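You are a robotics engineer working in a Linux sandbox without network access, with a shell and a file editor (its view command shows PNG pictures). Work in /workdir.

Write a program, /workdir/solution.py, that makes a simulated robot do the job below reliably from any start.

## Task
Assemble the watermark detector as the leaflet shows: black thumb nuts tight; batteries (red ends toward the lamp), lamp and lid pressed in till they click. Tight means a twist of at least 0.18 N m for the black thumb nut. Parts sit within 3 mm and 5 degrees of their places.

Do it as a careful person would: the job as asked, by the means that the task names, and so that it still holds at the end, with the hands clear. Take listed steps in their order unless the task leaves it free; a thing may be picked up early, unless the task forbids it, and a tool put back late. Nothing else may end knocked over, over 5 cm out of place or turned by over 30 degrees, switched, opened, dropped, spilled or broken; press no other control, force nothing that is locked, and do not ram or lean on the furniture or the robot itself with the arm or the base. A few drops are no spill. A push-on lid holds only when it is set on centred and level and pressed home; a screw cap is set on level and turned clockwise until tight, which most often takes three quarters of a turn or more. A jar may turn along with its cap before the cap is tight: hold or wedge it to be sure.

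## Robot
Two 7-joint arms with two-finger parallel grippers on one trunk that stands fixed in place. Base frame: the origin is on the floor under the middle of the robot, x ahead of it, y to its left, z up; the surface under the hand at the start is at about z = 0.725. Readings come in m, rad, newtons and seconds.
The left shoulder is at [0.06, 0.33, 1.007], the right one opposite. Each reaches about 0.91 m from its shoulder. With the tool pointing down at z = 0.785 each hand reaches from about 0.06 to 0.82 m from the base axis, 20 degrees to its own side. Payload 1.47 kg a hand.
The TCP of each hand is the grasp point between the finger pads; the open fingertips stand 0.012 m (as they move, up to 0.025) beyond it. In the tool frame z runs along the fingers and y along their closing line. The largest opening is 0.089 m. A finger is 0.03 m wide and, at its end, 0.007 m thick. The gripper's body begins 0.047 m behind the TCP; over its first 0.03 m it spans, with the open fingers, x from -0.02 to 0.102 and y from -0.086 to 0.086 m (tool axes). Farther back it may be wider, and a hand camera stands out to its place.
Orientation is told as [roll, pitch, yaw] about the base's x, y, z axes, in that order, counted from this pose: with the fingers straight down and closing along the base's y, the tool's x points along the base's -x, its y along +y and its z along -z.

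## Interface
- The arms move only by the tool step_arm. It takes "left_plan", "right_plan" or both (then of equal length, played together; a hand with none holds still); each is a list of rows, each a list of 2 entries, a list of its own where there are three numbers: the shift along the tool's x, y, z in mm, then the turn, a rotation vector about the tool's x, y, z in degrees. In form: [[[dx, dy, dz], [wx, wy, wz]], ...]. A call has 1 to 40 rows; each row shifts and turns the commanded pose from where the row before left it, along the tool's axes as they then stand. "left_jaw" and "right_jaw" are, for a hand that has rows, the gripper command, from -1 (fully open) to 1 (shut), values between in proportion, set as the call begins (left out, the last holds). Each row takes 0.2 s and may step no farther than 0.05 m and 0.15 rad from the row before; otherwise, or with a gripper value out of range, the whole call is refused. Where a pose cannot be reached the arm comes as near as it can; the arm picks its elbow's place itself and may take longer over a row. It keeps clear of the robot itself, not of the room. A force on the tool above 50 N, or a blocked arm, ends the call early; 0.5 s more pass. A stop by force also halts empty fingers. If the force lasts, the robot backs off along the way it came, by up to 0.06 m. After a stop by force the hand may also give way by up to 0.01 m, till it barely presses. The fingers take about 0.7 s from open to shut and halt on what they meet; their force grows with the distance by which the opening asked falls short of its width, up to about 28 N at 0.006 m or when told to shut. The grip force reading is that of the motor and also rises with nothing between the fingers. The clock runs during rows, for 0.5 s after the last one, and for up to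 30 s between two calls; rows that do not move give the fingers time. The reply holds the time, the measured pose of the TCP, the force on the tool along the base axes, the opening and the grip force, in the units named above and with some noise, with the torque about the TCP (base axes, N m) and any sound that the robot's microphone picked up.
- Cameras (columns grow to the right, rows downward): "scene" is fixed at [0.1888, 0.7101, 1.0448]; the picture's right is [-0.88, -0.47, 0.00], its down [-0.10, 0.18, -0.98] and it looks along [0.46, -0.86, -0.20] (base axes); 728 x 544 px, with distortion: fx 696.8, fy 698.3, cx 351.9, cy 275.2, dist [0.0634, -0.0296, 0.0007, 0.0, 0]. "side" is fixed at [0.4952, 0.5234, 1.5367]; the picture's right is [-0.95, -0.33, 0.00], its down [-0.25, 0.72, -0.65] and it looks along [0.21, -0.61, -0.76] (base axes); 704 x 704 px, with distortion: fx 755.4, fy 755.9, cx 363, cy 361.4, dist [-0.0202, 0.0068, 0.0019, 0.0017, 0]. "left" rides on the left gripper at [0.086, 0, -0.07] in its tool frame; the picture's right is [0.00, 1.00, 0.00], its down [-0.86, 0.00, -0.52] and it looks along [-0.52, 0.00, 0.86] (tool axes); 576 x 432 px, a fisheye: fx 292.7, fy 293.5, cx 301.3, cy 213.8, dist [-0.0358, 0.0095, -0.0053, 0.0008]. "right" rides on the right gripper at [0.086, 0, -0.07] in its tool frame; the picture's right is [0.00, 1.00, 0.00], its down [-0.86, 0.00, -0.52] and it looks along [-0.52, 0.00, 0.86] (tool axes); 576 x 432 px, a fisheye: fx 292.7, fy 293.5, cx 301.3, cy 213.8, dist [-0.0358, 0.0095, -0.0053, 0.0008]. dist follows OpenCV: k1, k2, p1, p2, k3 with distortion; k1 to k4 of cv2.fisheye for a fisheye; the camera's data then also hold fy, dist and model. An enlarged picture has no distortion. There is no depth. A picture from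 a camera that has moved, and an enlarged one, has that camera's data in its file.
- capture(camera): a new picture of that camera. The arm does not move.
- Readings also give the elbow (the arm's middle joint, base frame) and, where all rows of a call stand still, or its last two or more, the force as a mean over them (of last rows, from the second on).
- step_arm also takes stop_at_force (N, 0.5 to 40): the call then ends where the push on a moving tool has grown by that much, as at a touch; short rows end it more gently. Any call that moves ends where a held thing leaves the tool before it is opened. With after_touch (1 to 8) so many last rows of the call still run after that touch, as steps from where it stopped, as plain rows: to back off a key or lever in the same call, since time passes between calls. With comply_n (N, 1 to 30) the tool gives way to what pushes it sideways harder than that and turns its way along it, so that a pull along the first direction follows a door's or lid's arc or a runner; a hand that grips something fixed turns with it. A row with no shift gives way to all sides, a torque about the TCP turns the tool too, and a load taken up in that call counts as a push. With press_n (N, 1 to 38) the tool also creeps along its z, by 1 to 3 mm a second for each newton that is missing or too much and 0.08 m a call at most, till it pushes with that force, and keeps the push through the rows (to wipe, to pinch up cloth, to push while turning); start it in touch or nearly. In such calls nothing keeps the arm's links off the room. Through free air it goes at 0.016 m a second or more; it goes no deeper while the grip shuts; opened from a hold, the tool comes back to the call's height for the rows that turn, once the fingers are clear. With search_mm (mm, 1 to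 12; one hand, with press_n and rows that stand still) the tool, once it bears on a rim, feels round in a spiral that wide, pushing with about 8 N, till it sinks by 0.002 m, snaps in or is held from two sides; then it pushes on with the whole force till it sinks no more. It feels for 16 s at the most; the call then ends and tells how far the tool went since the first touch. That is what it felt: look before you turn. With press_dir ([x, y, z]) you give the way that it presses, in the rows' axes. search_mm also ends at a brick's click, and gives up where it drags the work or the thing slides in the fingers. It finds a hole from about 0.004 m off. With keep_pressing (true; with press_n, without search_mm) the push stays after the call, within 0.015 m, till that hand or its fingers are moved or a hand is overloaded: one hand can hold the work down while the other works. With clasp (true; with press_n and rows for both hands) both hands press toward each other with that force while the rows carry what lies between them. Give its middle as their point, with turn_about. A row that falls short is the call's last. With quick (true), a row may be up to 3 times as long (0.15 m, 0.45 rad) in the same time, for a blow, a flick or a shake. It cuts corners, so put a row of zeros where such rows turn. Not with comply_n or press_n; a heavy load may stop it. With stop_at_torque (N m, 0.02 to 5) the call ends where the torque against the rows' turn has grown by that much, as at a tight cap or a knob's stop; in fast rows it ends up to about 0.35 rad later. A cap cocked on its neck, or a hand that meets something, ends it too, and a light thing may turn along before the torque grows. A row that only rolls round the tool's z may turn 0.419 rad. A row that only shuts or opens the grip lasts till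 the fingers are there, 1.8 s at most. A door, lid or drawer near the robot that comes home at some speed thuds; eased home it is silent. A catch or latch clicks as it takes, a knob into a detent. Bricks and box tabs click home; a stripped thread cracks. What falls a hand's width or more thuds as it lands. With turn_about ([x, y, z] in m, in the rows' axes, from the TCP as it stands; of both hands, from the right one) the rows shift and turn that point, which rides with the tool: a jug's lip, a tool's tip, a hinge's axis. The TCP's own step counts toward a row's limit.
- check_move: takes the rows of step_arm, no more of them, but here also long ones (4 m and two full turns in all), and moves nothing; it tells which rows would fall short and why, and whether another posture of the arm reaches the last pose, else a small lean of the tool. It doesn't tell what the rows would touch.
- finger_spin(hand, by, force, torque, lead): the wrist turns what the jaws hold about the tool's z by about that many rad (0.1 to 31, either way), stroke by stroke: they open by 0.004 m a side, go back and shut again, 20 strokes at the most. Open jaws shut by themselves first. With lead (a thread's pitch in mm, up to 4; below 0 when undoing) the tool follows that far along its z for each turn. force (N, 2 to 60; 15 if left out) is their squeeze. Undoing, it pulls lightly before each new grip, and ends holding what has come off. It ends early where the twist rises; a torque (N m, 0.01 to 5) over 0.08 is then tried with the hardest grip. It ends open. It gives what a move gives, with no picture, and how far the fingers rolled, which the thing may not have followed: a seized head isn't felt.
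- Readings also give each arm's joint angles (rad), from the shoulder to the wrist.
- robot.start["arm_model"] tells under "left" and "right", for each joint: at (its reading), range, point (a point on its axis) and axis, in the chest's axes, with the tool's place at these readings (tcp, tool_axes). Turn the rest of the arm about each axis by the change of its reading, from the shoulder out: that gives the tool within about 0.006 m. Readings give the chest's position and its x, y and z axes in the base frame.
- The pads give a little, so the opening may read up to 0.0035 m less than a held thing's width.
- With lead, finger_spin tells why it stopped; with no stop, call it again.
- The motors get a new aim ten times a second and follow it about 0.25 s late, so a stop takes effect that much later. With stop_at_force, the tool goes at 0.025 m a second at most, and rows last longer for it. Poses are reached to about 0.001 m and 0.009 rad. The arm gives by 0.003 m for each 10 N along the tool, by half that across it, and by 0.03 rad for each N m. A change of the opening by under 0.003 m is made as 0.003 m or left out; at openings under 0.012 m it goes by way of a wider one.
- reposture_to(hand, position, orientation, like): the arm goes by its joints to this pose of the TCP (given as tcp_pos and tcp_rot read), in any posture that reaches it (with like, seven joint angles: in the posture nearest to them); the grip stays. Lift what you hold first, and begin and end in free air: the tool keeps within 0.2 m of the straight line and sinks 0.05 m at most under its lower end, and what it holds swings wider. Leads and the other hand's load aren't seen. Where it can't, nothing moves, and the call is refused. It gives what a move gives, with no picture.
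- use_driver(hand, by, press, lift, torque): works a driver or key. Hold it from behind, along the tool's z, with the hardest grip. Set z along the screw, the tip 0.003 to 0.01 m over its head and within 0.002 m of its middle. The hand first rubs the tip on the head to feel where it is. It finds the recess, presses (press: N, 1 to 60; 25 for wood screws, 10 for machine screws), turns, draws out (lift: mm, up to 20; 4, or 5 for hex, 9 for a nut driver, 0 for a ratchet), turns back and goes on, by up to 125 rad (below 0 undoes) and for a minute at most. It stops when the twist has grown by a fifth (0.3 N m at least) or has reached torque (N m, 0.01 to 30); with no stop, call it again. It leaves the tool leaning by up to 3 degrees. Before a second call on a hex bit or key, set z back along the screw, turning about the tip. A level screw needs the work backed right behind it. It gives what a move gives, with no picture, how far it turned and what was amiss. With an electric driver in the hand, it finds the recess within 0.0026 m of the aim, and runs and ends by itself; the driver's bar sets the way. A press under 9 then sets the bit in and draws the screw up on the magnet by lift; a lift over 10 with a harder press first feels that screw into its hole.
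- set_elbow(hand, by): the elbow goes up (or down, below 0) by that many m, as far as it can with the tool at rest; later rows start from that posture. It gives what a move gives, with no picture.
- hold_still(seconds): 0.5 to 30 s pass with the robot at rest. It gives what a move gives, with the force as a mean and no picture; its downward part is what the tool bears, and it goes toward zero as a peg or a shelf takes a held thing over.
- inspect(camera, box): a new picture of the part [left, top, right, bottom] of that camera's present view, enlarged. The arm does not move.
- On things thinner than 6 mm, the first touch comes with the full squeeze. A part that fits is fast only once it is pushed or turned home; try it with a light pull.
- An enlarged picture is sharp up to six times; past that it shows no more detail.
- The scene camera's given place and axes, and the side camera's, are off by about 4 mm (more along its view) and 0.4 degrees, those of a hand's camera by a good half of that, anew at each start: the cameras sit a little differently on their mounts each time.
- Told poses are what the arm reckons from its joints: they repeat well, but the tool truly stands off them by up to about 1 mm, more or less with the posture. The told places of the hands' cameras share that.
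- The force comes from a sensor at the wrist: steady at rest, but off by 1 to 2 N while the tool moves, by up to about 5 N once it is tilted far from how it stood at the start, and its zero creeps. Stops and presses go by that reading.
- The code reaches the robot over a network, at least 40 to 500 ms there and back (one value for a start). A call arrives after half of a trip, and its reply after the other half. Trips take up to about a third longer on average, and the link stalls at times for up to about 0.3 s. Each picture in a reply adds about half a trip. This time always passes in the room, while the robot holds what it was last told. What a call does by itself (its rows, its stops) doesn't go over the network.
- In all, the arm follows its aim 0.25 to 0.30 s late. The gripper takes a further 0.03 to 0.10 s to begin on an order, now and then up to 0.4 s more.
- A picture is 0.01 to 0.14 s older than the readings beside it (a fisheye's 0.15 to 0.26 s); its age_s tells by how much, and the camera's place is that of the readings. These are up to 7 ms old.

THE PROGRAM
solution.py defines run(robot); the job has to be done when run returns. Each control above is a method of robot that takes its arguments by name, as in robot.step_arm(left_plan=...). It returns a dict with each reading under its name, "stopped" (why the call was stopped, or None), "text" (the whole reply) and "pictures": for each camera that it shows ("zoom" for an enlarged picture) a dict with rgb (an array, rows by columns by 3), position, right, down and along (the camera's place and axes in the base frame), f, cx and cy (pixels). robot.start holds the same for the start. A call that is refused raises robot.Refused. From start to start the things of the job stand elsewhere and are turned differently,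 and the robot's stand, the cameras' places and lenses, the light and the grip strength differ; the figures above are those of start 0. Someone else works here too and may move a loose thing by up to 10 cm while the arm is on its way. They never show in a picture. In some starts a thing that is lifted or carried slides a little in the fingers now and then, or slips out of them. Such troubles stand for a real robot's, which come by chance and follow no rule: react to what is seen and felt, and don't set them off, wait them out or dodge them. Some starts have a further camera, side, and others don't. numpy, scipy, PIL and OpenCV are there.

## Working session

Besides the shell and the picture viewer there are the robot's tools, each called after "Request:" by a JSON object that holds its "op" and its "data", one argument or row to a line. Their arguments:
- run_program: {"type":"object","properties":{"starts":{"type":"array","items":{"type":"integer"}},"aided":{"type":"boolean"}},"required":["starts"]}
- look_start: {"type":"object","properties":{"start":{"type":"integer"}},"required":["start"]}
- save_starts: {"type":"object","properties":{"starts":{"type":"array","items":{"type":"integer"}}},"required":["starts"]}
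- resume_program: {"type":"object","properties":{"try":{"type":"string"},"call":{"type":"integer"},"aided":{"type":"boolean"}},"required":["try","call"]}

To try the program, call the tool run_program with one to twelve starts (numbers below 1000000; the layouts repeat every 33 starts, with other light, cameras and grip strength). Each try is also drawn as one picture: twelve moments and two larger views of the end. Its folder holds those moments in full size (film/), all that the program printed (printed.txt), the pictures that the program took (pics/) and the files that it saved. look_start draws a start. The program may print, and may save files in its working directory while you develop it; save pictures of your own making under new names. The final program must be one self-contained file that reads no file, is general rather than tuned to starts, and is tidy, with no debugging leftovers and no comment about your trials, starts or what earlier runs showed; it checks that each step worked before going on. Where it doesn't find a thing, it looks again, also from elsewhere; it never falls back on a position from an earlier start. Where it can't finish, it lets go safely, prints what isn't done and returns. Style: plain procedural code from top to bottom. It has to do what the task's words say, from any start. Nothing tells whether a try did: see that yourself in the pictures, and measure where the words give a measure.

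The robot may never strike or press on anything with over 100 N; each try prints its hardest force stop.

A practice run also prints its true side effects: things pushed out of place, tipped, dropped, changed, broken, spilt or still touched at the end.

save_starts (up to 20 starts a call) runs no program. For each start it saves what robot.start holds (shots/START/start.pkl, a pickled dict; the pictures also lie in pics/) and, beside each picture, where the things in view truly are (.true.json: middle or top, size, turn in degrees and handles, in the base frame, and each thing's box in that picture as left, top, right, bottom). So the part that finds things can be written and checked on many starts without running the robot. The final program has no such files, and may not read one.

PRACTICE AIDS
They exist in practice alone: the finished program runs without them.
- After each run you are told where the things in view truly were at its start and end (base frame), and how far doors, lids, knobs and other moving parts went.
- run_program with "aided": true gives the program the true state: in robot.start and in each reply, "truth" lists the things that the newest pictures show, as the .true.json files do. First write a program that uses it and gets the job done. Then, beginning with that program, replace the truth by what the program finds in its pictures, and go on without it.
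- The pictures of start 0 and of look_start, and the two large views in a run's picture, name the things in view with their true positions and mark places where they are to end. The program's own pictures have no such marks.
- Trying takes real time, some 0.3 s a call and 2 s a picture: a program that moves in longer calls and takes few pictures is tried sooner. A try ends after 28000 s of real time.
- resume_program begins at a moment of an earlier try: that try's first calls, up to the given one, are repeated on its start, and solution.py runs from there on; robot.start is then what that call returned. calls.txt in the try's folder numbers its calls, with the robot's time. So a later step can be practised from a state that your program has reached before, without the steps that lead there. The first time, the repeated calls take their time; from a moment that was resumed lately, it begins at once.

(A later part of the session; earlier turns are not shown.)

```bash
cd /workdir && ls && wc -l src/*.py && cat build.sh lg.sh && ls runs 2>/dev/null | tail -20
```

```text
__pycache__
body.py
build.sh
dev.py
drop.py
dv.py
exp.py
exp2.py
exp3.py
exp4.py
expA.py
expB.py
fitbase.py
fitparts.py
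fitparts2.py
lg.sh
lib0.py
mont.py
off.py
ortho.py
pics
runs
shots
solution.py
src
src_ctx2
src_ctx5
start0
sub.py
t1.py
t10.py
t11.py
t12.py
t13.py
t14.py
t15.py
t2.py
t3.py
t4.py
t5.py
t6.py
t7.py
t8.py
t9.py
tab.py
vis.py
   78 src/a_head.py
  183 src/b_models.py
  302 src/c_vision.py
  247 src/d_motion.py
  376 src/e_plan.py
  215 src/f_find.py
  413 src/g_job.py
  222 src/x_debug.py
 2036 total
#!/bin/bash
# ./build.sh final => clean file ; ./build.sh ['python line'] => debug build
cd /workdir
if [ "$1" = final ]; then cat src/[a-h]_*.py > solution.py; else cat src/[a-h]_*.py src/x_debug.py > solution.py; echo "$1" >> solution.py; fi
python3 -m py_compile solution.py
#!/bin/bash
# lg.sh RUN [from-pattern] [n]
sed 's/np.float64//g; s/array//g; s/  */ /g' runs/$1/log.txt | cut -c1-${W:-230} | awk -v p="${2:-.}" '$0~p{f=1} f' | head -${3:-60}
026_start2
026_start24
026_start4
026_start5
026_start6
026_start7
026_start8
027_start7
028_start7
029_start1
030_start67
030_start82
031_start69
031_start71
031_start73
031_start92
032_start70
032_start72
032_start88
032_start91
```

```bash
cd /workdir && cat src/g_job.py
```

```text
# ---------------------------------------------------------------- handling

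NUDGES = [(0, 0)] * 2 + [(r * np.cos(k * 1.05), r * np.sin(k * 1.05)) for r in (0.8, 1.6) for k in (0, 3, 1, 4, 2, 5)]
ROLL, PITCH, NUT_GAP, OVER_NUT = 2.5, 1 * MM, 36 * MM, 21.8 * MM
ATTEMPTS = 10
TIGHT = 0.235  # N m: the twist asked for, with a margin


def forget(part):
    world.last_seen = part.pose[:3, 3]
    world.loose = [other for other in world.loose if other is not part]


def sight(hand, part):
    """Brings the part's pose up to date from close by."""
    thing, before = part.thing, part.pose
    others = assembly(world.placed) + companions(thing, before)
    restings = [shifted(before, before[:3, 3] * [-1, -1, 0])] if thing.name in world.handled else RESTINGS[thing.name]
    view = look(hand, before[:3, 3], norm(thing.half) + 15 * MM)
    T, score = judge(thing, before, [view], (10, 10, 0.2, 0.3, 0.3, 10), others)
    anew, better = recognise(thing, before[:2, 3], view, restings)
    if better > score + 0.05:
        T, score = judge(thing, anew, [view], (3, 3, 0.2, 0.3, 0.3, 3), others)
    if score < FAINT:
        forget(part)
        raise Trouble(f"the {thing.name} is not where it was")
    part.pose = T = min((T @ turn for turn in symmetries(thing)), key=lambda other: norm(other - before))
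    moved = untwist(inv(before) @ T)
    if norm(moved[:3]) > 12 * MM or norm(moved[3:]) > 16 * DEG or abs(T[2, 3] - before[2, 3]) > 2.5 * MM:
        raise Trouble(f"the {thing.name} lies otherwise than it seemed")


def close_on(hand, target, width, spare, name, thin=False):
    """Comes down on the thing, feeling its way, and grips it. For a thin thing the tips go right down to the table."""
    up = unit(UP - target[2, 1] * target[:3, 1])
    glide(hand, straight(world.aim[hand], shifted(target, up * 0.03), 0.02), width + spare)
    if move(hand, shifted(target, up * MM), 0.005, stop_at_force=6, settle=1):
        raise Trouble(f"the fingers met something on the way down to the {name}")
    home_in(hand, target, 0.7 * MM, 3)
    if thin:
        play(hand, [], width + 4 * MM, settle=2)
        lower(hand, 7 * MM, 2.5, 0.001)
    play(hand, [], 0.0, settle=1)
    if abs(opening(hand) - width) > 2.5 * MM:
        raise Trouble(f"the fingers did not close on the {name}")


def let_go(hand, gap):
    play(hand, [], gap, settle=2)
    world.held = None
    rise(hand, 0.04)


def pick(way):
    """Grips the part and lifts it. One that the fingers keep missing is looked for anew."""
    hand, part = way.hand, way.part
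    if part.misses >= 2:
        forget(part)
        raise Trouble(f"the {part.thing.name} can't be gripped as it seems to lie")
    use(hand)
    travel(hand, shifted(part.pose @ way.grip, UP * 0.05), min(way.width + 30 * MM, WIDE_OPEN))
    sight(hand, part)
    part.misses += 1
    world.handled.add(part.thing.name)
    thin = part.pose[2, 3] + half_height(part.thing, part.pose) < TABLE + 7.5 * MM
    close_on(hand, part.pose @ way.grip, way.width, 12 * MM, part.thing.name, thin)
    off = untwist(inv(tool(hand)) @ part.pose @ way.grip)
    way.held = way.gripped = twist(off * [1, 0, 1, 0, 1, 0]) @ inv(way.grip)
    world.held, part.misses = way, 0
    glide(hand, straight(world.aim[hand], shifted(world.aim[hand], UP * 0.02), 0.005))


def set_down(way, goal):
    hand = way.hand
    use(hand)
    travel(hand, shifted(goal @ inv(way.held), UP * 0.025))
    if not lower(hand, 0.035, 4, 0.003):
        raise Trouble(f"the {way.part.thing.name} did not come to rest on the table")
    way.part.pose = shifted(goal, ((tool(hand) @ way.held)[:3, 3] - goal[:3, 3]) * [1, 1, 0])
    let_go(hand, way.width + 12 * MM)


def put_aside(way):
    """Sets the held part down on a free spot of the table, as nearly upright as the hand can."""
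    part = way.part
    goals = np.array([free_places(part, side) for side in sides(part.thing)])
    costs = np.array([10 * quarter_turns(part.thing, side) + np.arange(goals.shape[1]) * 0.002 for side in goals[:, 0]])
    goals, tools = goals.reshape(-1, 4, 4), goals.reshape(-1, 4, 4) @ inv(way.held)
    costs = costs.ravel() + lean_cost(tools) - 3 * np.minimum(tips_over_table(tools, way.width) / MM, 0)
    room = clearance(tools, way.width + 12 * MM, surroundings(part) + assembly(world.placed))
    costs += effort(tools)[HANDS.index(way.hand)] + crowding(room, 2 * MM)
    if not np.isfinite(costs).any():
        raise Trouble(f"there is no place to set the {part.thing.name} down")
    set_down(way, goals[costs.argmin()])


def slide_base(way):
    """Draws the base over the table to its new place."""
    hand, others = way.hand, assembly(world.placed)[1:]
    use(hand)
    travel(hand, shifted(world.base @ way.grip, UP * 0.07), WIDE_OPEN)
    fit_base(look(hand, apply(world.base, UP * PLATE * MM), 0.11), others)
    start = world.base
    close_on(hand, start @ way.grip, way.width, 10 * MM, BASE.name)
    stopped = play(hand, [between(start, way.goal, share) @ way.grip for share in np.arange(1, 37) / 36], settle=2)
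    T = tool(hand) @ inv(way.grip)
    world.base = pose((T[0, 3], T[1, 3], TABLE), heading(T))
    world.covered |= maximum_filter(footprint(assembly(0)), 11)
    let_go(hand, way.width + 10 * MM)
    rise(hand, 0.03, WIDE_OPEN)
    fit_base(look(hand, apply(world.base, UP * PLATE * MM), 0.11), assembly(world.placed)[1:])
    if stopped:
        raise Trouble("the base did not slide freely")


def in_seat(number, T):
    """Whether the part at T lies in its seat, pressed home or not."""
    step = STEPS[number]
    offs = [untwist(inv(world.base @ seat_of(step)) @ T @ turn) for turn in symmetries(step.thing)]
    off = min(offs, key=lambda off: norm(off[3:]))
    return (norm(off[:2]) < 2 * MM and abs(off[2]) < (step.rest + 2.5) * MM
            and norm(off[3:5]) < (5 + step.rest) * DEG and abs(off[5]) < 16 * DEG)


def count_in(part):
    world.loose = [other for other in world.loose if other is not part]
    world.handled.discard(part.thing.name)
    world.placed += 1


def bring(number):
    """Gets the part for this step into its seat."""
    thing = STEPS[number].thing
    for _ in range(6):
        find([BASE])
        if not any(part.thing is thing for part in world.loose):
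            find([thing])
        for part in world.loose:
            if part.thing is thing and in_seat(number, part.pose):
                return count_in(part)
        way = choose(number)
        if way is None:
            way = better_place(number)
            if way is None:
                break
            slide_base(way)
            continue
        calibrate(way.hand)
        pick(way)
        if way.goal is None:
            return insert(number, way)
        set_down(way, way.goal)
    raise Trouble(f"no hand can take the {thing.name} to its place")


def measure(number, way):
    """Sees the held part and the base in one picture; the part may have slid in the fingers."""
    hand, thing, others = way.hand, way.part.thing, assembly(number)
    T, axes = tool(hand) @ way.held, tool(hand)[:3, :3]
    view = look(hand, (T[:3, 3] + (world.base @ way.seat)[:3, 3]) / 2, 0.065)
    fit_base(view, others[1:] + [(thing.solids, T)])
    T, score = judge(thing, T, [view], (2, 1, 0.3, 0.5, 1, 0.5), others, axes)
    slid, better = best_of(judge(thing, shifted(tool(hand) @ way.gripped, axes[:, 2] * dz * MM), [view],
                                 (1.5, 1, 4, 0.5, 6, 0.5), others, axes) for dz in (-4, 0, 4, 8))
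    if max(score, better) > 0.05:
        way.held = inv(tool(hand)) @ (slid if better > max(1.12 * score, score + 0.03) else T)


def insert(number, way):
    """Lowers the held part into its seat, and tries a little to the side where it catches on the rim."""
    hand, step = way.hand, STEPS[number]

    def above(height, nudge=(0, 0)):
        return shifted(world.base @ way.seat @ inv(way.held), np.r_[nudge, height] * MM)

    world.heard = []
    travel(hand, above(step.rim + 30))
    measure(number, way)
    glide(hand, straight(world.aim[hand], above(step.rim + 10), 0.01))
    measure(number, way)
    for nudge in NUDGES:
        move(hand, above(step.rim + 3), 0.004, settle=2, stop_at_force=10)
        if opening(hand) < way.width - 3 * MM:
            break
        measure(number, way)
        home_in(hand, above(step.rim + 2.5, nudge))
        lower(hand, (step.rim - step.rest + 5) * MM)
        if tool(hand)[2, 3] < above(step.rest + 2)[2, 3]:
            let_go(hand, letting_go(way.width))
            return count_in(way.part)
        glide(hand, straight(world.aim[hand], at_height(world.aim[hand], above(step.rim + 3)[2, 3]), 0.004))
    raise Trouble(f"the {step.thing.name} does not go into its seat")


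def telling_viewpoints(hand, thing, T, others):
    """The poses from which the hand sees much of the thing's outline, the nearest first."""
    targets, lens = viewpoints(hand, T[:3, 3], 0.19), world.lens[hand]
    cameras = [SimpleNamespace(lens=lens, rgb=lens["rgb"], camera=at @ world.camera_in_tool[hand]) for at in targets]
    counts = np.array([outline(thing, T, camera, others).count for camera in cameras])
    return sorted((at for at, count in zip(targets, counts) if count >= 0.7 * counts.max()),
                  key=lambda at: abs(roll_of(hand, at) - last_joint(hand)))


def seat_height(number):
    """Looks at the part that was put in last, and gives how far above its seat it is. If it is not there, it counts as
    loose again, unless it is a nut that has been turned on its thread."""
    step, thing, point = STEPS[number], STEPS[number].thing, (world.base @ seat_of(STEPS[number]))[:3, 3]
    hand = max(HANDS, key=lambda h: len(viewpoints(h, point, 0.19)) + 12 * (h == world.active))
    use(hand)
    targets = telling_viewpoints(hand, thing, world.base @ seat_of(step), assembly(number))
    for target in targets[::1 + len(targets) // 3]:
        travel(hand, target, WIDE_OPEN)
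        view = look(hand, point, 0.075)
        fit_base(view, assembly(number + 1)[1:])
        seat = world.base @ seat_of(step)
        T, score = best_of(judge(thing, shifted(seat, UP * dz * MM), [view], (0.3, 0.3, 3, 2, 2, 1), assembly(number))
                           for dz in np.arange(0, step.rest + 3.1, 3))
        if score > SURE and in_seat(number, T):
            return T[2, 3] - point[2]
    T, score = examine(hand, thing, point[:2], surroundings() + assembly(number))
    if score > FAINT and in_seat(number, T):
        return T[2, 3] - point[2]
    if number not in world.fastened:
        world.placed, world.last_seen = number, point
        world.handled.add(thing.name)
        if score > SURE:
            remember(thing, T)
    raise Trouble(f"the {thing.name} does not sit in its place")


def press(number):
    """Presses the part home with the closed fingertips until it clicks."""
    step = STEPS[number]
    top = np.array(step.seat) * MM + UP * step.thing.half[2]
    grips = np.array([tips_at(top, yaw * DEG, tilt, 0.0, 0.5 * MM) for yaw in range(0, 360, 90) for tilt in TILTS[:5]])
    tools = world.base @ grips
    costs = effort(tools) + 3 * lean_cost(tools) + crowding(clearance(grips, 0.0, built(number)), 1.5 * MM)
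    way = cheapest(costs + 0.05 * norm(tools - tool(world.active), axis=(1, 2)), SimpleNamespace(target=tools))
    if way is None:
        raise Trouble(f"no hand can press on the {step.thing.name}")
    calibrate(way.hand)
    use(way.hand)
    travel(way.hand, shifted(way.target, UP * 0.02), 0.0)
    for force in (20, 33):
        home_in(way.hand, shifted(way.target, UP * (step.rest + 3) * MM), 0.7 * MM, 3)
        lower(way.hand, (step.rest + 6 + 0.5 * force) * MM, force, 0.001)
        glide(way.hand, straight(world.aim[way.hand], shifted(way.target, UP * 0.012), 0.005))
        if any("snap" in line or "click" in line for line in world.heard):
            return
    if seat_height(number) > 0.7 * MM:
        raise Trouble(f"the {step.thing.name} has not clicked home")


def turn(hand, by, row=0.41, **options):
    """Rolls the tool about its axis; going forward it sinks with the thread."""
    count = int(abs(by) / row) + 1
    whole = np.array([0, 0, max(by, 0) / (2 * np.pi) * PITCH, 0, 0, by])
    return play(hand, [world.aim[hand] @ twist(whole * (i + 1) / count) for i in range(count)], **options)


def twist_felt(hand):
    return world.reading[hand + "_torque"][2]


def see_posts(hand):
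    fit_base(look(hand, apply(world.base, np.array([POCKET - 20, 0, PLATE]) * MM), 0.085), assembly(world.placed)[1:])


def stroke(hand, angle, gently):
    """Turns the gripped nut till the angle or the wrist's range is used up, the fingers begin to slide down it, or it
    is tight. The hand bears on it, so that the base stays put. Gives the angle turned and whether it is tight."""
    first, level, tight = last_joint(hand), tool(hand)[2, 3], False
    last = min(first + angle, ROLL)
    move(hand, shifted(world.aim[hand], -UP * (3 if gently else 1) * MM), settle=2)
    while not tight and last_joint(hand) < last - 0.2 and tool(hand)[2, 3] > level - 1.5 * MM:
        by, row = (min(last - last_joint(hand), 0.6), 0.101) if gently else (last - last_joint(hand), 0.41)
        stopped = turn(hand, by, row, settle=2, stop_at_torque=float(np.clip(TIGHT - twist_felt(hand), 0.1, 0.3)))
        if stopped and "torque" not in world.reading["stopped"]:
            raise Trouble(f"the turning was stopped ({world.reading['stopped']})")
        tight = stopped or twist_felt(hand) > TIGHT - 0.02
        if not tight and twist_felt(hand) > 0.08:
            see_posts(hand)
    move(hand, at_height(world.aim[hand], tool(hand)[2, 3]))
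    return last_joint(hand) - first, tight


def screw(number, height, turns, gently):
    """Turns the nut down its post, stroke by stroke. Gives the angle turned and whether it ended tight."""
    def over_nut(hand, angle):
        left = max(height - angle / (2 * np.pi) * PITCH, 0)
        return rolled(hand, (world.base @ seat_of(STEPS[number]))[:3, 3] + UP * (left + OVER_NUT), -UP, -ROLL)

    way = cheapest(np.diag(effort(np.array([over_nut(hand, 0) for hand in HANDS])))[:, None], SimpleNamespace())
    if way is None:
        raise Trouble("no hand can turn the nut")
    hand, turned = way.hand, 0.0
    calibrate(hand)
    use(hand)
    travel(hand, shifted(over_nut(hand, 0), UP * 0.04), 0.06)
    see_posts(hand)
    close_on(hand, over_nut(hand, 0), 2 * NUT.half[0], 10 * MM, NUT.name)
    world.fastened.add(number)
    for _ in range(12):
        angle, tight = stroke(hand, turns * 2 * np.pi - turned, gently)
        turned += angle
        if tight or turned > turns * 2 * np.pi - 0.5:
            break
        play(hand, [], NUT_GAP, settle=1)
        turn(hand, -ROLL - last_joint(hand))
        move(hand, at_height(world.aim[hand], over_nut(hand, turned)[2, 3]), settle=1)
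        play(hand, [], 0.0, settle=1)
    let_go(hand, NUT_GAP)
    return turned, tight


def run_down(number):
    """Runs the nut down its post till it is nearly on the frame."""
    for _ in range(3):
        height = seat_height(number)
        if height < 2.2 * MM:
            return
        screw(number, height, min(height / PITCH - 1, 5), False)
    raise Trouble("the nut does not run down its post")


def tighten(numbers):
    """Tightens the nuts by turns, so that the frame stays level, until neither gives any more."""
    for round_ in range(8):
        turned, tight = screw(numbers[round_ % 2], 1.5 * MM * (round_ < 2), 4, True)
        if not tight:
            raise Trouble("the nut does not get tight")
        if round_ >= 2 and turned < 0.25:
            return
    raise Trouble("the nuts keep giving way")


def carry_out(number):
    step = STEPS[number]
    if world.placed <= number:
        bring(number)
    find([BASE])
    if step.thing is NUT:
        run_down(number)
        if STEPS[number - 1].thing is NUT:
            tighten((number, number - 1))
    else:
        seat_height(number)
        if step.clicks:
            press(number)


def recover():
    """Frees the hand after trouble: a part that it still holds is set down, one that it has lost is looked for."""
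    way, hand = world.held, world.held.hand if world.held else world.active
    world.aim = {side: tool(side) for side in HANDS}
    play(hand, [], settle=4)
    if way and opening(hand) < 2 * MM:
        way.part.pose, world.held = tool(hand), None
        forget(way.part)
    if world.held is None:
        play(hand, [], opening(hand) + 8 * MM, settle=2)
    rise(hand, max(TRAVEL - tool(hand)[2, 3], 0))
    if world.held:
        find([BASE])
        put_aside(way)


def persist(work, *arguments):
    """Tries the work again after each trouble, up to a limit; tells whether it got done."""
    for attempt in range(ATTEMPTS):
        try:
            if attempt:
                recover()
            work(*arguments)
            return True
        except Trouble as trouble:
            print("Trouble:", trouble)
    return False


def prepare():
    """Finds the base and the parts, and draws the base to where the hands can work on it."""
    for place in OVERVIEW:
        look_for(*place, 0.38)
    find([BASE])
    try:
        find(missing())
    except Trouble as trouble:
        print("So far", trouble)
    for _ in range(2):
        way = better_place(0)
        if way:
            calibrate(way.hand)
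            slide_base(way)


def clear_hands():
    for hand in HANDS:
        park(hand)


def run(robot):
    begin(robot)
    done = 0
    if persist(prepare):
        while done < len(STEPS) and persist(carry_out, done):
            done += 1
    if done < len(STEPS):
        print("Not done:", ", ".join(step.thing.name for step in STEPS[done:]))
        persist(recover)
    else:
        print("The detector is assembled.")
    persist(clear_hands)
```

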